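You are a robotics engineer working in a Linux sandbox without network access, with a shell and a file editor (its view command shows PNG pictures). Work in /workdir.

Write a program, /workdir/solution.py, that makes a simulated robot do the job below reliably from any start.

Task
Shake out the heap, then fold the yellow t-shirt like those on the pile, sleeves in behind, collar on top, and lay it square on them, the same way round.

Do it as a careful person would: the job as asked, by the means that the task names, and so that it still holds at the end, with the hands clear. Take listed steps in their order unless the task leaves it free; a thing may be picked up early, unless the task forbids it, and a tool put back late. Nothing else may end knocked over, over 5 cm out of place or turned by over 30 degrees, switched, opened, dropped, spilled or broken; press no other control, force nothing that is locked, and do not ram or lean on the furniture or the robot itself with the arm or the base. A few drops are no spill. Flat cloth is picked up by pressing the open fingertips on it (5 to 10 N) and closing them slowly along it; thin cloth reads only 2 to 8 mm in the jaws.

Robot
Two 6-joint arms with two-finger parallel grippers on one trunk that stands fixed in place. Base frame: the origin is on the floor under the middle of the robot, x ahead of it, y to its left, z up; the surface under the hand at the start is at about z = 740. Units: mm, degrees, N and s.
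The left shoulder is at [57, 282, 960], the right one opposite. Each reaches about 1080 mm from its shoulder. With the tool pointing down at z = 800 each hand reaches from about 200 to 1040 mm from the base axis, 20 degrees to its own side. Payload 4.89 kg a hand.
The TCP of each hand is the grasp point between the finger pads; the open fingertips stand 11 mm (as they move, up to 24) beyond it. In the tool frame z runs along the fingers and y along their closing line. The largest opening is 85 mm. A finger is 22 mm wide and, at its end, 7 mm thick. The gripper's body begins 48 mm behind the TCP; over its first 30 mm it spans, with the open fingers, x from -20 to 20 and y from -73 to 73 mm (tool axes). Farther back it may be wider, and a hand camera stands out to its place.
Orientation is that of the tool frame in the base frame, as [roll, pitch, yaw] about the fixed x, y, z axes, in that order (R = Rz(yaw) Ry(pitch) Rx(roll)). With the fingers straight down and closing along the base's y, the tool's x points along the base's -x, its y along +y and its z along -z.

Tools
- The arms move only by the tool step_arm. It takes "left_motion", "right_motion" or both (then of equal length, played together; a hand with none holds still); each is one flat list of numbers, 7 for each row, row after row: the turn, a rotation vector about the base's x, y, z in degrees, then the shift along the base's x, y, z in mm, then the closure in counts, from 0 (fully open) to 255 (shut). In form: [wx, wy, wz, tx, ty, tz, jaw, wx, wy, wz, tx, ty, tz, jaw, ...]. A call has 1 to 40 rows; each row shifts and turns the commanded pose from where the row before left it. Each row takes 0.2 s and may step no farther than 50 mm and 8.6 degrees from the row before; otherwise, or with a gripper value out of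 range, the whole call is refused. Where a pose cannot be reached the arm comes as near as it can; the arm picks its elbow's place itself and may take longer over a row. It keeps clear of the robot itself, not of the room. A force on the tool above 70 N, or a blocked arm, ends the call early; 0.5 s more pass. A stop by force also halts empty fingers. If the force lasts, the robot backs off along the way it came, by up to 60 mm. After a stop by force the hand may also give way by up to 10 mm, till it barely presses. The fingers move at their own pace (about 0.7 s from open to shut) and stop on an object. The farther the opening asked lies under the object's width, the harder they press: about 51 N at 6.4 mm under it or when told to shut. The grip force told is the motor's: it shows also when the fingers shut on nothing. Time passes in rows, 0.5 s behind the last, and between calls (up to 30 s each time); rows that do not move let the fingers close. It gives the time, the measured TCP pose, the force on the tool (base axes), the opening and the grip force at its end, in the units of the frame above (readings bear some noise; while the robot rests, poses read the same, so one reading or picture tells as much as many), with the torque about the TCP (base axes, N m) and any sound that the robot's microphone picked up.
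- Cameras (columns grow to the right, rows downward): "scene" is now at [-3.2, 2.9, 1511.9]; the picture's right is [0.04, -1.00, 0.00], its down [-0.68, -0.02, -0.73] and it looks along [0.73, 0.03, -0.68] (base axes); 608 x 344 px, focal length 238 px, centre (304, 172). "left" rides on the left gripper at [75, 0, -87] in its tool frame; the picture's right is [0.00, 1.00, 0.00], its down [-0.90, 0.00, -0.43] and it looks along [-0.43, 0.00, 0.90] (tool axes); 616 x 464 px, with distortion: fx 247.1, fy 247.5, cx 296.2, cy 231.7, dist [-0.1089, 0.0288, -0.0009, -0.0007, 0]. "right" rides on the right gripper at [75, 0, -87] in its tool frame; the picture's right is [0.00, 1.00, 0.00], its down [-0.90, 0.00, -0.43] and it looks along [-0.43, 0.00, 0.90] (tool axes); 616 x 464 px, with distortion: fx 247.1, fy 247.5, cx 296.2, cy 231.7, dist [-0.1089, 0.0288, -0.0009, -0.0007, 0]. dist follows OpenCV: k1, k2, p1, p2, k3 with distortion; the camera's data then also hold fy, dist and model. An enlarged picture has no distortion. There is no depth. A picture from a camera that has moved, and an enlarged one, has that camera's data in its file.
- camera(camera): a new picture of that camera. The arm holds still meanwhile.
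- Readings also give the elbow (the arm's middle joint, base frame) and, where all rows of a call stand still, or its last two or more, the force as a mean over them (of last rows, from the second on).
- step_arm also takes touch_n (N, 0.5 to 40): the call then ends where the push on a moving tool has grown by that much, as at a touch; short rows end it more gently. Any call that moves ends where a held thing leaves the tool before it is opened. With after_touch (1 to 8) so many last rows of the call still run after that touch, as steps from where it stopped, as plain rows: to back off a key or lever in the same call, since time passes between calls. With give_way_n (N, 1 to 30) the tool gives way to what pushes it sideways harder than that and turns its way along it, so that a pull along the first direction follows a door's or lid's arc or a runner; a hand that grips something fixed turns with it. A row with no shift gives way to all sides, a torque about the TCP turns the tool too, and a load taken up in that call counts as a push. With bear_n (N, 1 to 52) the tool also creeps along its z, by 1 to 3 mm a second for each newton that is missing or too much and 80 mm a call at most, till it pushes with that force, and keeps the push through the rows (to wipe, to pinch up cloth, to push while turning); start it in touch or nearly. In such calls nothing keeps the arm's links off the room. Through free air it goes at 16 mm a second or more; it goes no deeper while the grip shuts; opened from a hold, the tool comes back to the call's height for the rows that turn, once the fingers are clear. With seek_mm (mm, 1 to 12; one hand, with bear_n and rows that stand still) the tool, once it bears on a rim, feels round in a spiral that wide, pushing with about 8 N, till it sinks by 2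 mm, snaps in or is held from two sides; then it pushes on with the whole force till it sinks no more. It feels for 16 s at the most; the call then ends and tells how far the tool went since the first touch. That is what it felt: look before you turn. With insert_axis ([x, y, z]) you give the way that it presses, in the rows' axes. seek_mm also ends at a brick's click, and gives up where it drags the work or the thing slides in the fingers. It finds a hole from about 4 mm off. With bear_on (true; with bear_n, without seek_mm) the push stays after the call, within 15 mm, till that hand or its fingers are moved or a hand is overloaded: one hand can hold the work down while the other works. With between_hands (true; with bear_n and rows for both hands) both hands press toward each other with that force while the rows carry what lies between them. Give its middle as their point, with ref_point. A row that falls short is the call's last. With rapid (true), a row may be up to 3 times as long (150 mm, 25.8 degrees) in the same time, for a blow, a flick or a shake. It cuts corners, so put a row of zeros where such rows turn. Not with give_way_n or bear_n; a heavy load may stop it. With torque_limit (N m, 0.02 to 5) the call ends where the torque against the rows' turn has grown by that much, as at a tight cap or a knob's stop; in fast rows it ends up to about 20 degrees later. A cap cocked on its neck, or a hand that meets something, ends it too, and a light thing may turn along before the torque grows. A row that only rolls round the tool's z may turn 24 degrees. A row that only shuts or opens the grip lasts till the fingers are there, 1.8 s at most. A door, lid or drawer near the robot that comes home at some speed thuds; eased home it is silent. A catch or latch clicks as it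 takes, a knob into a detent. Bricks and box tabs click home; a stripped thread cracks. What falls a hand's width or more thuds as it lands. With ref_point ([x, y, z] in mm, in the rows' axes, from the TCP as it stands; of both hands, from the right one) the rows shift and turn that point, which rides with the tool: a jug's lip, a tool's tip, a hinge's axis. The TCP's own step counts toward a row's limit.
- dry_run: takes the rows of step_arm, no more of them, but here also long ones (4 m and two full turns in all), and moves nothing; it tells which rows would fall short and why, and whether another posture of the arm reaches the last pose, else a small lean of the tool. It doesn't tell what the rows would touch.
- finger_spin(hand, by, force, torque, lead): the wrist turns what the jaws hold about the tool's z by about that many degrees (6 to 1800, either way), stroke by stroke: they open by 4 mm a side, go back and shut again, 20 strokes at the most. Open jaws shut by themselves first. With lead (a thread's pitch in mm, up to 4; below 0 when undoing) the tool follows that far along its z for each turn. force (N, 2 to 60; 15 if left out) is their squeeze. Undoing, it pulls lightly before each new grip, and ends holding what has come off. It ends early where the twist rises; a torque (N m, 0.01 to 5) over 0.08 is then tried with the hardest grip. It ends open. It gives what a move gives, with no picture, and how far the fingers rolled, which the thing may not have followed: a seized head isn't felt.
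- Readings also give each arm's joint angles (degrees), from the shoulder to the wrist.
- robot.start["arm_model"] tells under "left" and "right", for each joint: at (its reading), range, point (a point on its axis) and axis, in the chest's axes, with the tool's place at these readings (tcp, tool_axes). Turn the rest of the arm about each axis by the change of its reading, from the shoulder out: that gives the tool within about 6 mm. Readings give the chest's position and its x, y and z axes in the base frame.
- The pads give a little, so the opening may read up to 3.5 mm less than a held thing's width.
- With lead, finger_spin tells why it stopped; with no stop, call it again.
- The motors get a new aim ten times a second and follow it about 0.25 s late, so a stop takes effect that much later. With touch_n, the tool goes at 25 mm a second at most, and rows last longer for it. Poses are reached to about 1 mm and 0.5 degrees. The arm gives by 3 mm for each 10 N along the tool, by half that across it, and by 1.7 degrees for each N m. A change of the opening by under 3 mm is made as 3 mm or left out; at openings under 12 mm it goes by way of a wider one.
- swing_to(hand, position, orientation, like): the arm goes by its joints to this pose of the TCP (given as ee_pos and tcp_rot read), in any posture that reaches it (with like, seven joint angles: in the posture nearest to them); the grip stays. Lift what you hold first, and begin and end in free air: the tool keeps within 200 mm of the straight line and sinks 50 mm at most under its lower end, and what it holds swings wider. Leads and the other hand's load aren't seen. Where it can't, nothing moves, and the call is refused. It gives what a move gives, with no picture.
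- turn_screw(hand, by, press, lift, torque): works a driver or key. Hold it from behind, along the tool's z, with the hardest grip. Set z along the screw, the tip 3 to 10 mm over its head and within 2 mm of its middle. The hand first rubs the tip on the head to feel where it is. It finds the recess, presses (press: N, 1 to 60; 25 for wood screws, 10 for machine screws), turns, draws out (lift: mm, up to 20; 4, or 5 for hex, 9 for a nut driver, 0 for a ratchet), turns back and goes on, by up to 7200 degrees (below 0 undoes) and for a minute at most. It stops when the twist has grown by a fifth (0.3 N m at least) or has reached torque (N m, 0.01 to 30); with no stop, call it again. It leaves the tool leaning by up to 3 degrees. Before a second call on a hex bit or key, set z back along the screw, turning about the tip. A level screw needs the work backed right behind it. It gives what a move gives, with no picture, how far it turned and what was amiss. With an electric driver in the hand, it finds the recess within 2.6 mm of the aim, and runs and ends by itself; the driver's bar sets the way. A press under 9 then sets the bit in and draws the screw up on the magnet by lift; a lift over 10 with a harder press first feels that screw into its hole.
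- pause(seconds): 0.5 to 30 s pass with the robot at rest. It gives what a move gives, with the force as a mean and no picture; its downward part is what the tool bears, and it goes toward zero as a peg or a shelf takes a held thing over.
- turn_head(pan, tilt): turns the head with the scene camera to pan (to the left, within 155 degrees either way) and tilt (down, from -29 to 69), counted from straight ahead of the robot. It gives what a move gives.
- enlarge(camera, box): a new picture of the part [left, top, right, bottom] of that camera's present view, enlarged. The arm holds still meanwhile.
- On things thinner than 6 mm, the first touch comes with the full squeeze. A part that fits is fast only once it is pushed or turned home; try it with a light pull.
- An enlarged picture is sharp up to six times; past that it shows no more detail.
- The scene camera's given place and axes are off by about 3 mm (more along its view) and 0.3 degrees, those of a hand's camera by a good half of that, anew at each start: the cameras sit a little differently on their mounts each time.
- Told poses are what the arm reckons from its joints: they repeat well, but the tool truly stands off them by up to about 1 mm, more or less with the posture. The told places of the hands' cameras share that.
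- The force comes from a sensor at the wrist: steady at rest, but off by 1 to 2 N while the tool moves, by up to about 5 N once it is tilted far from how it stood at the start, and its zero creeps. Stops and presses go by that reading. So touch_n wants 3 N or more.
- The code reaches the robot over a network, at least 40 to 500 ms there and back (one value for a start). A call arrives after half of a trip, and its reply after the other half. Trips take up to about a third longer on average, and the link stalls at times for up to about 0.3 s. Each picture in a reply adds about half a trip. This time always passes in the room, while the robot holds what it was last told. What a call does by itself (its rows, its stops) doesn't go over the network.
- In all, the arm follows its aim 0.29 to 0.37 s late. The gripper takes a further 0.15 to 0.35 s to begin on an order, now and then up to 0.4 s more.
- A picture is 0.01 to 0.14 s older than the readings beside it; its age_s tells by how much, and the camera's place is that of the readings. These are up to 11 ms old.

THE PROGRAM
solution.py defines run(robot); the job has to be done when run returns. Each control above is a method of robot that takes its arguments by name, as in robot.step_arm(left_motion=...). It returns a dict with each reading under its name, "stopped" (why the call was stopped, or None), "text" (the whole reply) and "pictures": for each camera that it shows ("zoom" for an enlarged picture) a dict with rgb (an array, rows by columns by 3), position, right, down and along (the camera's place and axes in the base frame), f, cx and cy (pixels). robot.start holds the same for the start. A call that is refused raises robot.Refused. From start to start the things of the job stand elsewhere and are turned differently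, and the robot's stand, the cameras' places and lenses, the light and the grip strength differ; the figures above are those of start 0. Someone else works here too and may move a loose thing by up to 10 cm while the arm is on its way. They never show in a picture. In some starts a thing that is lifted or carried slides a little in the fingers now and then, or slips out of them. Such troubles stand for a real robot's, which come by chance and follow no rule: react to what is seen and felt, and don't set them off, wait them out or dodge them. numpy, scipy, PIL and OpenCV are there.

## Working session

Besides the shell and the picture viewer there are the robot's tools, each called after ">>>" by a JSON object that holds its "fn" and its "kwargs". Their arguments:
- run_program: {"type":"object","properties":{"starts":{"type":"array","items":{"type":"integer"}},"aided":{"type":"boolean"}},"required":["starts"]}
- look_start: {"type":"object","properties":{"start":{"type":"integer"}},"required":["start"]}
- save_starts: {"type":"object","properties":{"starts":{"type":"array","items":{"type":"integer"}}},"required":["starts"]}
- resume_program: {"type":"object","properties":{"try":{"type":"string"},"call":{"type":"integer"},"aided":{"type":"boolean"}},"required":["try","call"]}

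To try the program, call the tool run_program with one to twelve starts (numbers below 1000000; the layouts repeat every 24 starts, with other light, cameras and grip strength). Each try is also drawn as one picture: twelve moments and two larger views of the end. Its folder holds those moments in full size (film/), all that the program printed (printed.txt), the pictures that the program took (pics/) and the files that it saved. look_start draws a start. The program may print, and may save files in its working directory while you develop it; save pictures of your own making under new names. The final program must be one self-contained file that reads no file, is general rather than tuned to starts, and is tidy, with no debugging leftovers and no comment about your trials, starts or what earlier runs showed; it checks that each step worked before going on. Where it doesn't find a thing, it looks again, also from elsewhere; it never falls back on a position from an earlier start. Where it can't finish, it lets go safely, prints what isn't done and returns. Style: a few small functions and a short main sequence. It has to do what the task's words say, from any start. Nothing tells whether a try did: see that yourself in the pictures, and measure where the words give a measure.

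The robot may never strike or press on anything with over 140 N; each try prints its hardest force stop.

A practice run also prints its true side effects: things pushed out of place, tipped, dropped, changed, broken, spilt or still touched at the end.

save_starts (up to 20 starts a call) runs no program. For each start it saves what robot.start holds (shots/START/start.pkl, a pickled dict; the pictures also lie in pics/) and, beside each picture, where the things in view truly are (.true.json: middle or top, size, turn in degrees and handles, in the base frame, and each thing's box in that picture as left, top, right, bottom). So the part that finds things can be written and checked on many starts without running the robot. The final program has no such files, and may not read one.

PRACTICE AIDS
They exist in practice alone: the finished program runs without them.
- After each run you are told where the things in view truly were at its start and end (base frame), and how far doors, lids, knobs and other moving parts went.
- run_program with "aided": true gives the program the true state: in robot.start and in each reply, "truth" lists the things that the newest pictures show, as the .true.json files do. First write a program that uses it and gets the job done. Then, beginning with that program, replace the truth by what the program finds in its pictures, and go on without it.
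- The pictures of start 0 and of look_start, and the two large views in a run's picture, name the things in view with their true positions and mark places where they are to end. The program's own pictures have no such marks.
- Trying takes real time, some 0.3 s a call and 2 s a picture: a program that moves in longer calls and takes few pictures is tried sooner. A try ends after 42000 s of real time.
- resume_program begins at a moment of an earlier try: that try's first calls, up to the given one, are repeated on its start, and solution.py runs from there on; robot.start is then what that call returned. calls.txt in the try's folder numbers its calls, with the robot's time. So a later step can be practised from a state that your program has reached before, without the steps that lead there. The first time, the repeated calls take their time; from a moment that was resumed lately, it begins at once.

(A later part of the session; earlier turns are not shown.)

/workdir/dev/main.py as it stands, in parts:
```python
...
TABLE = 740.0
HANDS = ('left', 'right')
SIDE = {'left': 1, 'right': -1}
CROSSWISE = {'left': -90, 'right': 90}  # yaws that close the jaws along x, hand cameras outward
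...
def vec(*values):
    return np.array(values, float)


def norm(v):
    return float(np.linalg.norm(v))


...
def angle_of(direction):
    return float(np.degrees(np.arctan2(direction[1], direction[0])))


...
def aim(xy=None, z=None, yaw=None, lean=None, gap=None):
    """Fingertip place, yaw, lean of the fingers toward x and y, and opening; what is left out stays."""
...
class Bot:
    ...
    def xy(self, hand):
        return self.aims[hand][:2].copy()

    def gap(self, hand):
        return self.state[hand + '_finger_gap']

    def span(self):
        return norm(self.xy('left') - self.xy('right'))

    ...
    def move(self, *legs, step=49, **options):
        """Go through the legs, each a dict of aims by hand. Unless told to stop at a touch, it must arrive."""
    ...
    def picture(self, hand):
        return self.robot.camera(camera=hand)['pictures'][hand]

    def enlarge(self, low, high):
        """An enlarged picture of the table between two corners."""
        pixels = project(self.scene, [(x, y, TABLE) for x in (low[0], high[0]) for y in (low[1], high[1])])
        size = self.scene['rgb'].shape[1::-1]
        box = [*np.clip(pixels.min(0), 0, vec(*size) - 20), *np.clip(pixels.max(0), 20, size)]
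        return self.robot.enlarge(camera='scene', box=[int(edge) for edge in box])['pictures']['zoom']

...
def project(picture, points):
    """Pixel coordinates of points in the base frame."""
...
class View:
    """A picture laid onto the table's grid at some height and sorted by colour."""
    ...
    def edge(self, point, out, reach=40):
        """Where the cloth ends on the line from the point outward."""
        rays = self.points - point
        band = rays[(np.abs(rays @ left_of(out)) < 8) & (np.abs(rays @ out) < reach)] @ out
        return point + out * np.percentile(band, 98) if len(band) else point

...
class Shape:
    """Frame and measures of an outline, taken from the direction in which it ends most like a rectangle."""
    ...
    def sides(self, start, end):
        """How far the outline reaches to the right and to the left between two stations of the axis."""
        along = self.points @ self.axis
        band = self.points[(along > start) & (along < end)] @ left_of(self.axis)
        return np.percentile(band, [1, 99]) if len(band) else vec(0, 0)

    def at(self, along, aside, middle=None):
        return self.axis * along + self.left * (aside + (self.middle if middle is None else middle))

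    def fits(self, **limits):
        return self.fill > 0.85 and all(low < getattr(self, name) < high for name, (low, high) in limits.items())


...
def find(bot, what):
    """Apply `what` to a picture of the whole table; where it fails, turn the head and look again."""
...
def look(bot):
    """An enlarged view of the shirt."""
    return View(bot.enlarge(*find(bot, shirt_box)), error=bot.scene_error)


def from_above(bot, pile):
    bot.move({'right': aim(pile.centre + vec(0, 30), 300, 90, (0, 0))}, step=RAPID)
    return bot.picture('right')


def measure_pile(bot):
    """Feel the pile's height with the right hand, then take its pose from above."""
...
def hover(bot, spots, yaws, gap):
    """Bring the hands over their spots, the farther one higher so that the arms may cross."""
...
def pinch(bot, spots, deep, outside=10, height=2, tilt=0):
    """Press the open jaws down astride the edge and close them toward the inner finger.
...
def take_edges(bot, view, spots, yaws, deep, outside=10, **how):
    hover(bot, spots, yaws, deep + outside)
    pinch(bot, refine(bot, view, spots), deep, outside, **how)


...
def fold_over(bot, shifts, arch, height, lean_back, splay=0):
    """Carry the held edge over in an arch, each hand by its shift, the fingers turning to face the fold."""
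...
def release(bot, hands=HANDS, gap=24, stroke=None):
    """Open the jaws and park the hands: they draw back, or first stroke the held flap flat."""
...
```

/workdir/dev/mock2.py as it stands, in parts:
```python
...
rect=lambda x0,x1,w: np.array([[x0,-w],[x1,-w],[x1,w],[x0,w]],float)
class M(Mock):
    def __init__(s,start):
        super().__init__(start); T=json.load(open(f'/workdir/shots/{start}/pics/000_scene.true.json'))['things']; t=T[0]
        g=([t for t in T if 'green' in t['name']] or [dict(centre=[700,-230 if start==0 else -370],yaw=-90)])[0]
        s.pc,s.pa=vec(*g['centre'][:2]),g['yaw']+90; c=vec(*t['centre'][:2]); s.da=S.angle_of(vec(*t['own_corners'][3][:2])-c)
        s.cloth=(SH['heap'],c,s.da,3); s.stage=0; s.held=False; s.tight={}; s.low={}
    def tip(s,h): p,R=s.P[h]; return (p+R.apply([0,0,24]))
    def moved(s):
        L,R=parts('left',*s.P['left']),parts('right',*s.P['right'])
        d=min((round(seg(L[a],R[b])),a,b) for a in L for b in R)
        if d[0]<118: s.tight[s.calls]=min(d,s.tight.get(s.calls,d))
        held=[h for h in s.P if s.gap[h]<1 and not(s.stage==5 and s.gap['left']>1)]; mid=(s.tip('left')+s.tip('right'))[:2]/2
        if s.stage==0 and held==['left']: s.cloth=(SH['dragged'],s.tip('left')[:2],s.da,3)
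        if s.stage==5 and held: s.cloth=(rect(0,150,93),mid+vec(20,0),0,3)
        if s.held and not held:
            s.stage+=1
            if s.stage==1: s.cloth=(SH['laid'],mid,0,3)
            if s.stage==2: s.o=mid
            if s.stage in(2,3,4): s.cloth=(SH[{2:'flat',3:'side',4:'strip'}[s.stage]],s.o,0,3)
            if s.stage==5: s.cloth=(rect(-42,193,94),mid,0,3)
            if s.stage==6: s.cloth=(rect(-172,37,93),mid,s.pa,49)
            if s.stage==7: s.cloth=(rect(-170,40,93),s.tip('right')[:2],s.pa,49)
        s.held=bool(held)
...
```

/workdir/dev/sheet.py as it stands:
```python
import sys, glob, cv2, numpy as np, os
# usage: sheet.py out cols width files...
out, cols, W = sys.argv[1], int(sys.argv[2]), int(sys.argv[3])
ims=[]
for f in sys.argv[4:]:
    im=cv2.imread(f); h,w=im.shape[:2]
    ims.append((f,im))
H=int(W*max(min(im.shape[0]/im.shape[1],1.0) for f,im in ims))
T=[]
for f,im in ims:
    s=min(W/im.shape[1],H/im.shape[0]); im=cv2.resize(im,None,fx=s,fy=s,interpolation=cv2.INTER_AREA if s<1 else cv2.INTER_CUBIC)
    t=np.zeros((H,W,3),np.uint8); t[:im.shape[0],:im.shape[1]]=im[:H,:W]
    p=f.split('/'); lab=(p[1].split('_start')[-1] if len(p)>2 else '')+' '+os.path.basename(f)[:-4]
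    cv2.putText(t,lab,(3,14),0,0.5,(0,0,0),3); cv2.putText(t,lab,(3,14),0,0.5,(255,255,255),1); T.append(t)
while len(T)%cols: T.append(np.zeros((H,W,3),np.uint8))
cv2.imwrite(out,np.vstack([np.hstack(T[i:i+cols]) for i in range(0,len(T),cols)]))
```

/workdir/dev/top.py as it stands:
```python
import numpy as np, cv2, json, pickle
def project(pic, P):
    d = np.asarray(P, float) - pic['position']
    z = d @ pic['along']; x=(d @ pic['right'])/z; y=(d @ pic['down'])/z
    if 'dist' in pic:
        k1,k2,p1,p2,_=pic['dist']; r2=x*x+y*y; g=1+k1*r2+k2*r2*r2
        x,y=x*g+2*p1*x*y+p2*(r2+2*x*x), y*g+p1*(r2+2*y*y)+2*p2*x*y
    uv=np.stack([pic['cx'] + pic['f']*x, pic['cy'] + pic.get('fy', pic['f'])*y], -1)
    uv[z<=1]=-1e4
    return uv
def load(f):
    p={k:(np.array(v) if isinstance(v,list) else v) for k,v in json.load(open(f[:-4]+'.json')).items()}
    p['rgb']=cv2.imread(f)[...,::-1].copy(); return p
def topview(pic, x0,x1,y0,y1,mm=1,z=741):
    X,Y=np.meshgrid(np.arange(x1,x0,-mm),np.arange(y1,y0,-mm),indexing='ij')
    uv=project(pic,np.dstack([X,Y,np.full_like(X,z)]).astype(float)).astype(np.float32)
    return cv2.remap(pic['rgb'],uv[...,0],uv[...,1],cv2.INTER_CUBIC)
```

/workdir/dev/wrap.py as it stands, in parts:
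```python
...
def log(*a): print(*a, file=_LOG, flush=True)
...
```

View /workdir/dev/s.png

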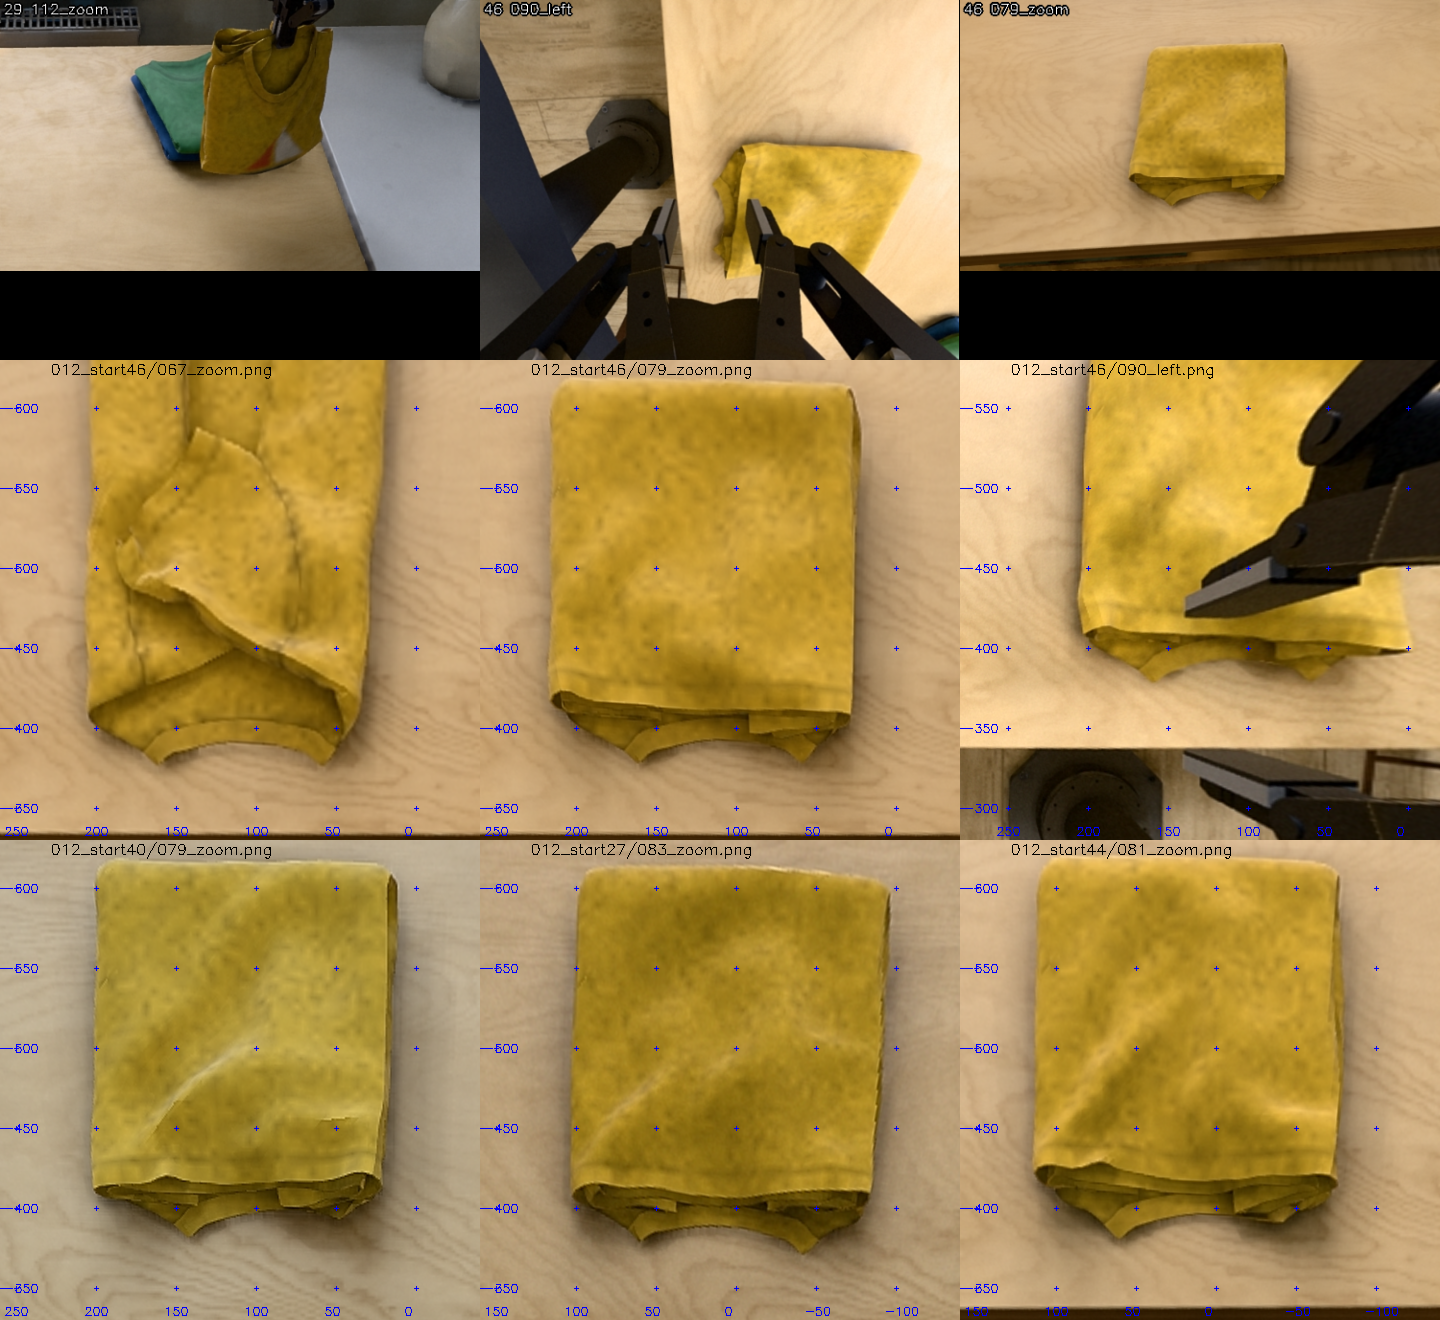

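```bash
cd /workdir; cat > dev/x2.py <<'E'

P = dict(deep=30, tilt=0, hem=0, beyond=8, lean=50, mode='fold')
def peek(bot, tag):
    tip = bot.aims['right'][:3] + vec(0, 0, TABLE)
    px = project(bot.scene, [tip + vec(dx, dy, dz) for dx in (-150, 150) for dy in (-150, 150) for dz in (40, -min(230, tip[2] - TABLE))])
    box = [*np.clip(px.min(0), 0, (580, 320)), *np.clip(px.max(0), 20, (608, 344))]
    bot.robot.enlarge(camera='scene', box=[int(e) for e in box])
ARC = ((0.97, 0.2), (0.84, 0.45), (0.6, 0.73), (0.3, 0.93))
def lift_and_lay(bot, away, floor, hang, top, goal, toward, yaw):
    """away: from the grip to the free end as it lies; toward: from the goal to where the free end is to lie"""
    grip = bot.xy('right')
    bot.move(*[{'right': aim(grip + away * hang * (1 - f), floor + hang * up, lean=(0, 0))} for f, up in ARC],
             {'right': aim(grip + away * hang * 0.85, max(floor, top) + hang + 35)})
    over = goal + toward * (hang + P['beyond'])
    bot.move({'right': aim(over, max(floor, top) + hang + 35, yaw)}, step=49)
    bot.move({'right': aim(z=top + hang + 14)})
    peek(bot, 'hang')
    bot.move(*[{'right': aim(over - toward * (hang + P['beyond']) * f, top + 4 + hang * up, lean=toward * P['lean'] * f)} for f, up in ARC[::-1]],
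             {'right': aim(goal, top + 16, lean=toward * P['lean'])})
    peek(bot, 'laid')
def on_pile(bot, pile):
    view = View(from_above(bot, pile), pile.height + 8)
    return view, Shape(view.points, angle_of(pile.axis), depth=100)
def yaw_for(direction): return 90 + (angle_of(direction) + 90) % 180 - 90
def fold_carry(bot, view, shape, pile):
    pile = measure_pile(bot)
    length = shape.length - 16
    fold = view.edge(shape.at(shape.far, 0), shape.axis) - shape.axis * 12
    hover(bot, {'right': (fold, -shape.axis)}, CROSSWISE, P['deep'] + 12)
    close = View(bot.picture('right'), 10)
    seen = close.edge(fold, shape.axis); log('   fold', fold, 'close', seen)
    pinch(bot, {'right': (seen, -shape.axis)}, P['deep'], 12, height=4, tilt=P['tilt'])
    hang = length - 16
    goal = pile.centre - pile.axis * (length / 2 - 14)
    lift_and_lay(bot, -shape.axis, 0, hang, pile.height, goal, pile.axis, yaw_for(pile.axis))
    release(bot, ['right'], 30)
    return pile
def again(bot, pile, end):
    view, shape = on_pile(bot, pile)
    a = shape.axis; middle = np.mean(shape.sides(shape.near + 10, shape.near + 60))
    if end == 'fold':
        spots = {'right': (view.edge(shape.at(shape.near, 0, middle), -a), a)}; deep = P['deep']
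    else:
        spots = {'right': (view.edge(shape.at(shape.far, 0), a), -a)}; deep = 42
    hover(bot, spots, CROSSWISE, deep + 8)
    pinch(bot, spots, deep, outside=8, height=pile.height + 5, tilt=P['tilt'])
    sign = 1 if end == 'fold' else -1
    hang = shape.length - (16 if end == 'fold' else 36)
    lift_and_lay(bot, a * sign, pile.height, hang, pile.height, pile.centre - sign * pile.axis * (hang - shape.length / 2 + 2), pile.axis * sign, yaw_for(pile.axis))
    release(bot, ['right'], 30, None if end == 'fold' else pile.axis)
def draw_home(bot, pile):
    for end, change in P['then']:
        P.update(change); log('AGAIN', end, P); again(bot, pile, end)
    return on_pile(bot, pile)[0]
def fold_collar(bot, view, shape, pile):
    middle = np.mean(shape.sides(shape.near + 40, shape.near + 90))
    spots = {hand: (view.edge(shape.at(shape.near + 15, SIDE[hand] * 68, middle), -shape.axis), shape.axis) for hand in HANDS}
    take_edges(bot, view, spots, CROSSWISE, 30, height=3.5)
    half = bot.span() / 2 + 1
    fold_over(bot, {hand: shape.at(shape.far - 22 - 26, SIDE[hand] * half) - bot.xy(hand) for hand in HANDS}, arch=0.5, height=16, lean_back=45, splay=5)
    release(bot, gap=28, stroke=shape.axis)
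def collar_carry(bot, view, shape, pile):
    pile = measure_pile(bot)
    length = shape.length - 8
    end = view.edge(shape.at(shape.far, 0), shape.axis)
    hover(bot, {'right': (end, -shape.axis)}, CROSSWISE, 50)
    seen = View(bot.picture('right'), 4).edge(end, shape.axis); log('   end', end, 'close', seen)
    pinch(bot, {'right': (seen, -shape.axis)}, 44, 6, height=4, tilt=4)
    hang = length - 38
    lift_and_lay(bot, -shape.axis, 0, hang, pile.height, pile.centre + pile.axis * (hang - length / 2 + 2), -pile.axis, yaw_for(pile.axis))
    release(bot, ['right'], 30, pile.axis)
    return pile
def fold_and_lay(bot):
    pile = find(bot, Pile)
    for step, limits in STEPS:
        view = look(bot); shape = Shape(view.points)
        log('STEP', step.__name__, limits and shape.fits(**limits))
        out = step(bot, view, shape, pile)
    return out
VARIANTS = {
    (795, 25): dict(deep=30, tilt=0, hem=5, then=[('fold', {}), ('collar', {})]),
    (688, -204): dict(deep=36, tilt=8, hem=-5, then=[('fold', dict(beyond=0)), ('fold', dict(beyond=18))]),
    (781, -62): dict(deep=24, tilt=0, hem=15, lean=60, then=[('collar', {}), ('fold', {})]),
    (710, -353): dict(deep=30, tilt=5, hem=20, beyond=15, then=[('fold', dict(lean=35)), ('fold', dict(lean=60, deep=22))]),
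    (718, 58): dict(mode='collar', then=[('fold', {}), ('collar', {})]),
    (768, 14): dict(deep=42, tilt=0, hem=-8, beyond=0, then=[('fold', dict(deep=30)), ('collar', {})]),
}
def before(robot):
    global HEM_SHORT, STEPS
    c = ([t for t in robot.start.get('truth', []) if 'yellow' in t['name']] or [dict(centre=(795, 25))])[0]['centre']
    P.update(VARIANTS[min(VARIANTS, key=lambda k: norm(vec(*k) - c[:2]))]); log(P)
    HEM_SHORT = P['hem']
    STEPS = STEPS[:4] + (((fold_collar, STEPS[4][1]), (collar_carry, STEPS[5][1])) if P['mode'] == 'collar' else (STEPS[4], (fold_carry, STEPS[5][1])))
E
python3 - <<'E'
s=open('/workdir/dev/mock2.py').read()
s=s.replace("held=[h for h in s.P if s.gap[h]<1 and not(s.stage==5 and s.gap['left']>1)]","held=[h for h in s.P if s.gap[h]<1 and (s.held or s.stage!=5 or s.tip(h)[2]<760)]")
s=s.replace("        if s.stage==5 and held: s.cloth=(rect(0,150,93),mid+vec(20,0),0,3)\n","")
s=s.replace("if s.stage==6: s.cloth=(rect(-172,37,93),mid,s.pa,49)\n            if s.stage==7: s.cloth=(rect(-170,40,93),s.tip('right')[:2],s.pa,49)","if s.stage>=6: s.cloth=(rect(-106,106,93),s.pc,s.pa,49)")
s=s.replace("if s.stage==5: s.cloth=(rect(-42,193,94),mid,0,3)","if s.stage==5: s.cloth=(rect(-30,195,94) if mid[0]<600 else rect(-185,35,94),mid,0,3)")
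open('/workdir/dev/mock2.py','w').write(s)
E
cat dev/main.py dev/wrap.py dev/x2.py > solution.py; cat >> dev/mock2.py <<'E'
E
sed -i "s/        s.cloth=(SH\['heap'\],c,s.da,3);/        s.start['truth']=T; s.cloth=(SH['heap'],c,s.da,3);/" dev/mock2.py; for s in 22 3 20 10 16 5; do python3 dev/mock2.py $s; done; tail -42 /tmp/log.txt | cut -c1-130
```

```text
  REACH call 37 {'left': (15, array([390., 160., 776.]), 615, {'j1': 29, 'sh': 41, 'el': 152, 'j5': 105, 'j6': -69})}
  REACH call 38 {'left': (0, array([390., 160., 783.]), 616, {'j1': 29, 'sh': 39, 'el': 152, 'j5': 105, 'j6': -69})}
  REACH call 39 {'left': (0, array([370., 161., 811.]), 630, {'j1': 29, 'sh': 24, 'el': 154, 'j5': 103, 'j6': -67})}
The shirt lies folded on the pile.
22 t 149 calls 75 cpu 3 stage 8 tight {}
The shirt lies folded on the pile.
3 t 147 calls 75 cpu 3 stage 8 tight {}
The shirt lies folded on the pile.
20 t 149 calls 75 cpu 3 stage 8 tight {}
  REACH call 51 {'right': (8, array([ 490., -559.,  815.]), 634, {'j1': -54, 'sh': 27, 'el': 155, 'j5': 57, 'j6': -134})}
  REACH call 52 {'right': (0, array([ 490., -559.,  822.]), 634, {'j1': -54, 'sh': 25, 'el': 155, 'j5': 57, 'j6': -134})}
  REACH call 53 {'right': (0, array([ 468., -560.,  849.]), 632, {'j1': -54, 'sh': 8, 'el': 154, 'j5': 61, 'j6': -136})}
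  REACH call 61 {'right': (8, array([ 489., -558.,  817.]), 616, {'j1': -49, 'sh': 20, 'el': 152, 'j5': 65, 'j6': -131})}
  REACH call 62 {'right': (0, array([ 489., -558.,  823.]), 615, {'j1': -49, 'sh': 18, 'el': 152, 'j5': 65, 'j6': -131})}
  REACH call 63 {'right': (0, array([ 471., -558.,  852.]), 608, {'j1': -49, 'sh': 5, 'el': 151, 'j5': 69, 'j6': -133})}
  REACH call 71 {'right': (10, array([ 487., -560.,  815.]), 635, {'j1': -56, 'sh': 26, 'el': 155, 'j5': 54, 'j6': -136})}
  REACH call 72 {'right': (0, array([ 487., -560.,  822.]), 635, {'j1': -56, 'sh': 24, 'el': 155, 'j5': 54, 'j6': -136})}
  REACH call 73 {'right': (0, array([ 465., -562.,  849.]), 633, {'j1': -57, 'sh': 7, 'el': 155, 'j5': 58, 'j6': -139})}
The shirt lies folded on the pile.
10 t 148 calls 75 cpu 3 stage 8 tight {}
  REACH call 37 {'left': (15, array([378., 165., 777.]), 622, {'j1': 29, 'sh': 38, 'el': 153, 'j5': 106, 'j6': -67})}
  REACH call 38 {'left': (0, array([378., 165., 783.]), 624, {'j1': 29, 'sh': 36, 'el': 153, 'j5': 106, 'j6': -67})}
  REACH call 39 {'left': (0, array([358., 165., 812.]), 632, {'j1': 30, 'sh': 20, 'el': 154, 'j5': 104, 'j6': -66})}
The shirt lies folded on the pile.
16 t 150 calls 75 cpu 3 stage 8 tight {}
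The shirt lies folded on the pile.
5 t 149 calls 75 cpu 3 stage 8 tight {25: (117, 'fore', 'tool')}
measure_pile[16] t=87.0 w=3 | r [859, -230, 5, 90, 0, 0, 0] lean[0, 0] d[0.0, 0.0, 35.0] F[0.0, 0.0, 0.0] gap 3.0 gf 0.1  !! touch
measure_pile[1] t=88.0 w=3 | r [859, -230, 101, 90, 0, 0, 0] lean[0, 0] d[0.0, 0.0, 0.0] F[0.0, 0.0, 0.0] gap 3.0 gf 0.1
from_above[2] t=89.2 w=3 | r [859, -200, 300, 90, 0, 0, 0] lean[0, 0] d[-0.1, -0.0, 0.0] F[0.0, 0.0, 0.0] gap 3.0 gf 0.1
   pile [ 858.1 -229.9] ang 11.9 217x179 h 41.0
measure_pile[5] t=91.0 w=3 | r [430, -470, 260, 0, 0, 0, 0] lean[0, 0] d[0.0, 0.0, 0.0] F[0.0, 0.0, 0.0] gap 3.0 gf 0.1
hover[6] t=93.0 w=3 | r [808, 88, 130, 90, 0, 0, 50] lean[2, 1] d[-0.0, -0.0, 0.0] F[0.0, 0.0, 0.0] gap 50.0 gf 0.1
   end [814.  88.] close [814.  88.]
pinch[4] t=94.6 w=3 | r [795, 88, 2, 90, -4, 0, 50] lean[-4, 0] d[0.0, 0.0, 0.1] F[0.0, 0.0, 0.0] gap 50.0 gf 0.1
pinch[9] t=97.2 w=3 | r [770, 88, 4, 90, -7, 0, 0] lean[-7, 0] d[-0.0, 0.0, -0.1] F[0.0, 0.0, 0.0] gap 3.0 gf 0.1
lift_and_lay[9] t=99.8 w=3 | r [621, 88, 251, 90, 0, 0, 0] lean[0, 0] d[0.1, -0.0, 0.0] F[0.0, 0.0, 0.0] gap 3.0 gf 0.1
lift_and_lay[8] t=102.2 w=3 | r [748, -253, 251, 102, 0, 0, 0] lean[0, 0] d[-0.0, 0.0, 0.0] F[0.0, 0.0, 0.0] gap 3.0 gf 0.1
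lift_and_lay[1] t=103.2 w=3 | r [748, -253, 230, 102, 0, 0, 0] lean[0, 0] d[0.0, 0.0, 0.0] F[0.0, 0.0, 0.0] gap 3.0 gf 0.1
lift_and_lay[9] t=105.8 w=3 | r [927, -215, 57, 102, -49, -10, 0] lean[-3, 0] d[0.0, -0.0, 0.0] F[0.0, 0.0, 0.0] gap 3.0 gf 0.1
release[1] t=106.8 w=3 | r [927, -215, 58, 102, -49, -10, 30] lean[-3, 0] d[0.0, -0.0, 0.0] F[0.0, 0.0, 0.0] gap 29.99999999999999
release[9] t=109.4 w=3 | r [430, -470, 260, 0, 0, 0, 30] lean[0, 0] d[0.0, 0.0, 0.0] F[0.0, 0.0, 0.0] gap 29.999999999999996 gf 0.
AGAIN fold {'deep': 30, 'tilt': 0, 'hem': 0, 'beyond': 8, 'lean': 50, 'mode': 'collar', 'then': [('fold', {}), ('collar', {})]}
from_above[5] t=111.2 w=3 | r [858, -200, 300, 90, 0, 0, 30] lean[0, 0] d[0.0, 0.1, 0.0] F[0.0, 0.0, 0.0] gap 29.999999999999996 g
   SHAPE ang 12.2 near 683 far 899 mid -407 length 216 width 190 span 186 fill 0.98
hover[2] t=112.4 w=3 | r [761, -251, 123, 102, 0, 0, 38] lean[0, 0] d[-0.1, -0.0, -0.0] F[0.0, 0.0, 0.0] gap 38.0 gf 0.1
pinch[3] t=113.8 w=3 | r [766, -250, 44, 102, 0, 0, 38] lean[0, 0] d[0.1, -0.1, 0.0] F[0.0, 0.0, 0.0] gap 38.0 gf 0.1
pinch[8] t=116.2 w=3 | r [784, -246, 46, 102, 0, 0, 0] lean[0, 0] d[-0.0, 0.0, 0.0] F[0.0, 0.0, 0.0] gap 3.0 gf 0.1
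lift_and_lay[9] t=118.8 w=3 | r [951, -210, 276, 102, 0, 0, 0] lean[13, 3] d[-0.0, -0.0, -0.1] F[0.0, 0.0, 0.0] gap 3.0 gf 0.1
lift_and_lay[1] t=119.8 w=3 | r [970, -206, 276, 102, 0, 0, 0] lean[17, 4] d[-0.0, 0.0, 0.1] F[0.0, 0.0, 0.0] gap 3.0 gf 0.1
lift_and_lay[1] t=120.8 w=3 | r [970, -206, 255, 102, 0, 0, 0] lean[16, 4] d[0.0, 0.0, -0.1] F[0.0, 0.0, 0.0] gap 3.0 gf 0.1
lift_and_lay[9] t=123.4 w=3 | r [766, -249, 57, 102, 49, 10, 0] lean[49, 10] d[0.0, -0.0, 0.1] F[0.0, 0.0, 0.0] gap 3.0 gf 0.1
release[1] t=124.4 w=3 | r [766, -249, 65, 102, 49, 10, 30] lean[49, 10] d[0.0, 0.0, -0.0] F[0.0, 0.0, 0.0] gap 29.999999999999996
release[9] t=127.0 w=3 | r [430, -470, 260, 0, 0, 0, 30] lean[0, 0] d[0.0, 0.0, 0.0] F[0.0, 0.0, 0.0] gap 29.999999999999996 gf 0.
AGAIN collar {'deep': 30, 'tilt': 0, 'hem': 0, 'beyond': 8, 'lean': 50, 'mode': 'collar', 'then': [('fold', {}), ('collar', {})]}
from_above[5] t=128.8 w=3 | r [858, -200, 300, 90, 0, 0, 30] lean[0, 0] d[0.0, 0.1, 0.0] F[0.0, 0.0, 0.0] gap 29.999999999999996 g
   SHAPE ang 11.9 near 685 far 901 mid -401 length 216 width 190 span 186 fill 0.98
hover[2] t=130.0 w=3 | r [958, -209, 130, 102, 0, 0, 50] lean[6, 1] d[-0.0, -0.0, 0.0] F[0.0, 0.0, 0.0] gap 50.0 gf 0.1
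pinch[3] t=131.4 w=3 | r [947, -211, 42, 102, 0, 0, 50] lean[1, 0] d[0.1, -0.0, 0.0] F[0.0, 0.0, 0.0] gap 50.0 gf 0.1
pinch[9] t=134.0 w=4 | r [922, -216, 46, 102, 0, 0, 0] lean[0, 0] d[-0.1, -0.0, -0.1] F[0.0, 0.0, 0.0] gap 3.0 gf 0.1
lift_and_lay[9] t=136.6 w=4 | r [772, -248, 256, 102, 0, 0, 0] lean[0, 0] d[0.0, 0.1, 0.0] F[0.0, 0.0, 0.0] gap 3.0 gf 0.1
lift_and_lay[1] t=137.6 w=4 | r [746, -254, 256, 102, 0, 0, 0] lean[0, 0] d[-0.0, 0.0, 0.0] F[0.0, 0.0, 0.0] gap 3.0 gf 0.1
lift_and_lay[1] t=138.6 w=4 | r [746, -254, 235, 102, 0, 0, 0] lean[0, 0] d[0.0, 0.0, 0.0] F[0.0, 0.0, 0.0] gap 3.0 gf 0.1
lift_and_lay[9] t=141.2 w=4 | r [931, -215, 57, 102, -49, -10, 0] lean[-2, 1] d[-0.0, -0.0, 0.0] F[0.0, 0.0, 0.0] gap 3.0 gf 0.1
release[1] t=142.2 w=4 | r [931, -215, 57, 102, -49, -10, 30] lean[-2, 1] d[0.0, -0.0, -0.0] F[0.0, 0.0, 0.0] gap 29.9999999999999
release[10] t=145.0 w=4 | r [430, -470, 260, 0, 0, 0, 30] lean[0, 0] d[0.0, 0.0, 0.0] F[0.0, 0.0, 0.0] gap 29.999999999999996 gf 0
from_above[5] t=146.8 w=4 | r [858, -200, 300, 90, 0, 0, 30] lean[0, 0] d[0.0, -0.0, 0.0] F[0.0, 0.0, 0.0] gap 29.999999999999996 
   SHAPE ang 12.1 near 684 far 900 mid -404 length 216 width 190 span 186 fill 0.98
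run[5] t=148.6 w=4 | r [430, -470, 260, 0, 0, 0, 30] lean[0, 0] d[0.0, 0.0, 0.0] F[0.0, 0.0, 0.0] gap 29.999999999999996 gf 0.1
```

>>> {"fn": "run_program", "kwargs": {"starts": [46,27,44,34,29,40], "aided": true}}

```text
start 46: the program ran to its end; ended at 170 s after 114 calls; force stops 0; side effects: none; picture: runs/013_start46/film.png
truly, at the start (base frame, mm): yellow t-shirt middle [795.0, 25.0, 762.0], its own corners (two of the hem, then the upper outer ends) [[749.0, -5.0, 743.0], [798.0, 31.0, 742.0], [836.0, -32.0, 741.0], [735.0, 133.0, 742.0]], the middle of its top edge [836.0, 66.0, 742.0], 22% lying open
truly, at the end (base frame, mm): yellow t-shirt middle [896.0, -240.0, 803.0], its own corners (two of the hem, then the upper outer ends) [[929.0, -236.0, 783.0], [921.0, -267.0, 783.0], [873.0, -198.0, 812.0], [994.0, -279.0, 788.0]], the middle of its top edge [1020.0, -272.0, 787.0], 24% lying open
truly, parts that move: table lamp switch slides from 0 (shut) to 2 (open) mm: -0 at the start, -0 to -0 on the way, -0 at the end
Not done: the shirt lies on the pile, but not square on it.

start 27: the program ran to its end; ended at 217 s after 112 calls; force stops 0; side effects: none; picture: runs/013_start27/film.png
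truly, at the start (base frame, mm): yellow t-shirt middle [688.0, -204.0, 762.0], its own corners (two of the hem, then the upper outer ends) [[633.0, -214.0, 743.0], [693.0, -200.0, 742.0], [703.0, -273.0, 741.0], [676.0, -82.0, 742.0]], the middle of its top edge [741.0, -182.0, 742.0], 22% lying open; folded green t-shirt middle [711.0, -467.0, 771.0], turned -89.0 degrees; folded blue t-shirt middle [721.0, -463.0, 750.0], turned -92.0 degrees
truly, at the end (base frame, mm): yellow t-shirt middle [703.0, -467.0, 801.0], its own corners (two of the hem, then the upper outer ends) [[848.0, -423.0, 783.0], [786.0, -510.0, 787.0], [728.0, -418.0, 810.0], [749.0, -511.0, 800.0]], the middle of its top edge [790.0, -516.0, 787.0], 25% lying open; folded green t-shirt middle [721.0, -468.0, 771.0], turned -88.0 degrees; folded blue t-shirt middle [731.0, -463.0, 750.0], turned -90.0 degrees
The shirt lies folded on the pile.

start 44: the program ran to its end; ended at 202 s after 114 calls; force stops 0; side effects: none; picture: runs/013_start44/film.png
truly, at the start (base frame, mm): yellow t-shirt middle [781.0, -62.0, 762.0], its own corners (two of the hem, then the upper outer ends) [[726.0, -63.0, 743.0], [788.0, -58.0, 742.0], [787.0, -132.0, 741.0], [788.0, 61.0, 742.0]], the middle of its top edge [838.0, -48.0, 742.0], 22% lying open
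truly, at the end (base frame, mm): yellow t-shirt middle [939.0, -308.0, 803.0], its own corners (two of the hem, then the upper outer ends) [[983.0, -280.0, 798.0], [973.0, -313.0, 783.0], [975.0, -294.0, 782.0], [976.0, -261.0, 793.0]], the middle of its top edge [1017.0, -262.0, 783.0], 23% lying open
truly, parts that move: table lamp switch slides from 0 (shut) to 2 (open) mm: -0 at the start, -0 to -0 on the way, -0 at the end
Not done: the shirt lies on the pile, but not square on it.

start 34: the program ran to its end; ended at 204 s after 114 calls; force stops 0; side effects: none; picture: runs/013_start34/film.png
truly, at the start (base frame, mm): yellow t-shirt middle [710.0, -353.0, 762.0], its own corners (two of the hem, then the upper outer ends) [[655.0, -362.0, 743.0], [716.0, -349.0, 742.0], [724.0, -422.0, 741.0], [700.0, -230.0, 742.0]], the middle of its top edge [764.0, -332.0, 742.0], 22% lying open; folded green t-shirt middle [598.0, -563.0, 771.0], turned -92.0 degrees; folded blue t-shirt middle [608.0, -562.0, 750.0], turned -95.0 degrees
truly, at the end (base frame, mm): yellow t-shirt middle [634.0, -582.0, 799.0], its own corners (two of the hem, then the upper outer ends) [[693.0, -515.0, 783.0], [636.0, -503.0, 783.0], [713.0, -597.0, 793.0], [757.0, -573.0, 766.0]], the middle of its top edge [710.0, -654.0, 750.0], 27% lying open; folded green t-shirt middle [606.0, -563.0, 771.0], turned -92.0 degrees; folded blue t-shirt middle [615.0, -561.0, 750.0], turned -94.0 degrees
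truly, parts that move: radiator bleed knob turns from 0 (shut) to 180 (open) degrees: -0 at the start, -0 to -0 on the way, -0 at the end
Not done: the shirt lies on the pile, but not square on it.

start 29: the program ran to its end; ended at 114 s after 62 calls; force stops 0; side effects: none; picture: runs/013_start29/film.png
truly, at the start (base frame, mm): yellow t-shirt middle [718.0, 58.0, 762.0], its own corners (two of the hem, then the upper outer ends) [[669.0, 32.0, 743.0], [722.0, 64.0, 742.0], [754.0, -2.0, 741.0], [668.0, 170.0, 742.0]], the middle of its top edge [762.0, 95.0, 742.0], 22% lying open; folded green t-shirt middle [859.0, -230.0, 771.0], turned -78.0 degrees; folded blue t-shirt middle [869.0, -217.0, 750.0], turned -80.0 degrees
truly, at the end (base frame, mm): yellow t-shirt middle [589.0, 101.0, 747.0], its own corners (two of the hem, then the upper outer ends) [[803.0, 128.0, 749.0], [808.0, 54.0, 758.0], [488.0, 167.0, 756.0], [482.0, 57.0, 756.0]], the middle of its top edge [398.0, 105.0, 742.0], 52% lying open
Not done: a hand came up empty.

start 40: the program ran to its end; ended at 168 s after 103 calls; force stops 0; side effects: none; picture: runs/013_start40/film.png
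truly, at the start (base frame, mm): yellow t-shirt middle [768.0, 14.0, 762.0], its own corners (two of the hem, then the upper outer ends) [[726.0, -22.0, 743.0], [771.0, 20.0, 742.0], [816.0, -37.0, 741.0], [695.0, 113.0, 742.0]], the middle of its top edge [803.0, 60.0, 742.0], 22% lying open; folded green t-shirt middle [869.0, -237.0, 771.0], turned -91.0 degrees
truly, at the end (base frame, mm): yellow t-shirt middle [866.0, -235.0, 803.0], its own corners (two of the hem, then the upper outer ends) [[895.0, -203.0, 783.0], [917.0, -290.0, 783.0], [873.0, -188.0, 783.0], [935.0, -247.0, 798.0]], the middle of its top edge [956.0, -220.0, 786.0], 23% lying open
truly, parts that move: table lamp switch slides from 0 (shut) to 2 (open) mm: -0 at the start, -0 to -0 on the way, -0 at the end
Not done: a hand came up empty.
```

```bash
cd /workdir; for s in 46 27 44 34 40; do ls runs/013_start$s/pics | grep png | tail -14 | tr '\n' ' '; echo; done; for s in 46 27 44 34 40; do echo == $s;  awk '/STEP fold_carry/{f=1} f' runs/013_start$s/log.txt | grep "pinch\[[6-9]\|pinch\[1\|TRUTH from\|fold \[" | cut -c1-150 | head -4; done;  tail -8 runs/013_start29/log.txt | cut -c1-240
```

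```text
077_zoom.png 078_zoom.png 079_zoom.png 085_right.png 089_right.png 097_zoom.png 099_zoom.png 104_right.png 112_zoom.png 115_zoom.png 119_right.png 128_zoom.png 130_zoom.png 135_right.png 
082_zoom.png 083_zoom.png 084_zoom.png 090_right.png 094_right.png 102_zoom.png 104_zoom.png 109_right.png 117_zoom.png 120_zoom.png 124_right.png 133_zoom.png 135_zoom.png 140_right.png 
080_zoom.png 081_zoom.png 082_zoom.png 089_right.png 092_right.png 100_zoom.png 102_zoom.png 107_right.png 116_zoom.png 118_zoom.png 123_right.png 131_zoom.png 133_zoom.png 138_right.png 
079_zoom.png 080_zoom.png 081_zoom.png 088_right.png 091_right.png 099_zoom.png 101_zoom.png 106_right.png 114_zoom.png 117_zoom.png 121_right.png 130_zoom.png 132_zoom.png 137_right.png 
067_zoom.png 069_left.png 070_right.png 078_zoom.png 079_zoom.png 080_zoom.png 086_right.png 090_right.png 098_zoom.png 100_zoom.png 105_right.png 114_zoom.png 116_zoom.png 121_right.png 
== 46
  TRUTH from_above ABCD [[402, 134, 754], [397, 64, 748], [475, 157, 753], [474, 56, 747]] N [407, 100, 742] c [500, 98, 754] open 0.25 top 778.0 corn
   fold [593.85898318  96.22353678] close [597.96256081  96.08994755]
pinch[8] t=108.4 w=1594 | r [568, 97, 4, 88, 0, 0, 0] lean[1, 0] d[1.6, 0.7, 0.5] F[2.7, -0.4, 6.1] gap 5.5 gf 5.9
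  TRUTH from_above ABCD [[987, -192, 783], [975, -293, 783], [998, -197, 788], [999, -282, 798]] N [1033, -249, 783] c [932, -237, 801] open 0.24 top 
== 27
  TRUTH from_above ABCD [[374, 63, 744], [363, -19, 742], [487, 73, 749], [477, -31, 753]] N [390, 9, 742] c [490, 12, 751] open 0.29 top 776.0 corner
   fold [584.06853712   5.95689379] close [586.07135512   5.81627049]
pinch[9] t=145.4 w=1881 | r [550, 8, 5, 86, -14, 1, 0] lean[-14, 1] d[-0.6, 0.7, 0.1] F[-0.4, 0.0, 12.2] gap 3.9 gf 61.1
  TRUTH from_above ABCD [[776, -360, 777], [782, -498, 793], [686, -402, 809], [711, -500, 795]] N [767, -478, 783] c [679, -463, 798] open 0.25 top 8
== 44
  TRUTH from_above ABCD [[398, 40, 746], [402, -34, 752], [477, 61, 749], [485, -32, 750]] N [395, 4, 742] c [500, 9, 753] open 0.27 top 777.0 corners
   fold [598.17451895   8.12384003] close [600.02771308   8.16843835]
pinch[8] t=127.0 w=1700 | r [576, 8, 4, 91, 0, 0, 0] lean[0, 0] d[2.1, -0.3, 0.6] F[2.4, -0.1, 6.7] gap 4.6 gf 13.9
  TRUTH from_above ABCD [[970, -296, 783], [957, -329, 786], [989, -277, 798], [990, -341, 794]] N [1008, -310, 787] c [920, -327, 802] open 0.23 top 
== 34
  TRUTH from_above ABCD [[399, 42, 745], [389, -25, 744], [478, 66, 752], [473, -45, 752]] N [388, 8, 742] c [500, 7, 752] open 0.27 top 775.0 corners
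   fold [594.24124916   5.38341933] close [598.00892882   5.24749201]
pinch[8] t=132.0 w=1785 | r [568, 6, 4, 88, -9, 0, 0] lean[-9, 1] d[1.7, 0.8, -1.7] F[3.1, -0.2, 9.8] gap 4.8 gf 35.2
  TRUTH from_above ABCD [[607, -513, 786], [630, -601, 786], [583, -502, 790], [617, -594, 803]] N [670, -575, 783] c [564, -560, 801] open 0.25 top 8
== 40
  TRUTH from_above ABCD [[379, 137, 744], [375, 57, 747], [483, 167, 750], [465, 50, 749]] N [396, 85, 742] c [490, 99, 752] open 0.27 top 777.0 corne
   fold [584.00700337  99.23621435] close [588.00035918  99.20232734]
pinch[10] t=116.5 w=1668 | r [546, 100, 4, 90, 0, 0, 0] lean[0, 0] d[1.0, -0.1, 3.8] F[2.6, -1.1, 7.2] gap 4.4 gf 44.5
  TRUTH from_above ABCD [[913, -211, 783], [905, -269, 788], [828, -172, 798], [867, -282, 816]] N [936, -260, 806] c [830, -239, 802] open 0.23 top 8
hover[5] t=100.3 w=1385 | l [393, 179, 85, -93, 0, 0, 40] lean[0, 0] d[-0.9, 0.2, -0.1] F[-0.1, 0.2, 0.0] gap 40.2 gf 0.1 | r [382, 43, 85, 87, 0, 0, 40] lean[0, 0] d[0.4, -0.1, 0.0] F[-0.3, 0.1, 1.0] gap 40.2 gf 0.2
   shift [0. 2.]
   shift [4. 2.]
pinch[3] t=103.1 w=1402 | l [397, 181, 1, -93, 0, 0, 40] lean[0, 0] d[0.6, -0.2, 0.9] F[0.1, 0.2, 1.8] gap 40.2 gf 0.2 | r [390, 45, 1, 87, 0, 0, 40] lean[0, 0] d[0.7, -0.1, 0.8] F[0.7, -0.2, 2.8] gap 40.2 gf 0.2
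pinch[8] t=106.4 w=1482 | l [417, 180, 3, -93, 0, 0, 0] lean[0, 0] d[-0.3, -0.2, 0.0] F[-1.9, 0.2, 5.9] gap 0.0 gf 38.0 | r [410, 44, 3, 87, 0, 0, 0] lean[0, 0] d[-0.7, 0.6, -0.2] F[0.0, 0.6, 7.8] gap 3.5 gf 11.5
let_go[1] t=107.5 w=1512 | r [409, 45, 3, 87, 0, 0, 0] lean[0, 0] d[0.1, 0.0, 0.0] F[-0.8, 0.5, 8.1] gap 3.5 gf 10.9
release[1] t=110.0 w=1579 | l [417, 179, 3, -93, 0, 0, 40] lean[0, 0] d[-0.2, -0.2, -1.3] F[-1.2, 0.2, 3.4] gap 40.2 gf 0.2 | r [409, 45, 3, 87, 0, 0, 40] lean[0, 0] d[0.1, -0.5, -1.7] F[0.0, -0.7, 5.8] gap 40.6 gf 0.1
release[8] t=113.4 w=1607 | l [430, 470, 260, 0, 0, 0, 40] lean[0, 0] d[0.3, -0.2, -1.2] F[-0.3, -0.3, 0.0] gap 40.2 gf 0.0 | r [430, -470, 260, 0, 0, 0, 40] lean[0, 0] d[-0.8, 1.2, -1.6] F[0.2, -0.3, -0.3] gap 40.6 gf 0.1
```

```bash
cd /workdir; python3 dev/sheet.py dev/s2.png 5 290 runs/013_start46/pics/097_zoom.png runs/013_start27/pics/102_zoom.png runs/013_start44/pics/100_zoom.png runs/013_start34/pics/099_zoom.png runs/013_start40/pics/098_zoom.png runs/013_start46/pics/099_zoom.png runs/013_start27/pics/104_zoom.png runs/013_start44/pics/102_zoom.png runs/013_start34/pics/101_zoom.png runs/013_start40/pics/100_zoom.png; python3 dev/td.py dev/s.png 5 150 0.97 790 runs/013_start46/pics/104_right.png,924,-240 runs/013_start27/pics/109_right.png,712,-466 runs/013_start44/pics/107_right.png,913,-329 runs/013_start34/pics/106_right.png,598,-563 runs/013_start40/pics/105_right.png,869,-237 runs/013_start46/pics/119_right.png,924,-240 runs/013_start27/pics/124_right.png,712,-466 runs/013_start44/pics/123_right.png,913,-329 runs/013_start34/pics/121_right.png,598,-563 runs/013_start40/pics/121_right.png,869,-237; cat > dev/vs.py <<'E'
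import cv2,numpy as np,sys
I=[cv2.imread(f) for f in sys.argv[2:]]; W=max(i.shape[1] for i in I)
cv2.imwrite(sys.argv[1],np.vstack([cv2.resize(i,(W,int(i.shape[0]*W/i.shape[1]))) for i in I]))
E
python3 dev/vs.py dev/s.png dev/s2.png dev/s.png
```

```text
(no output)
```

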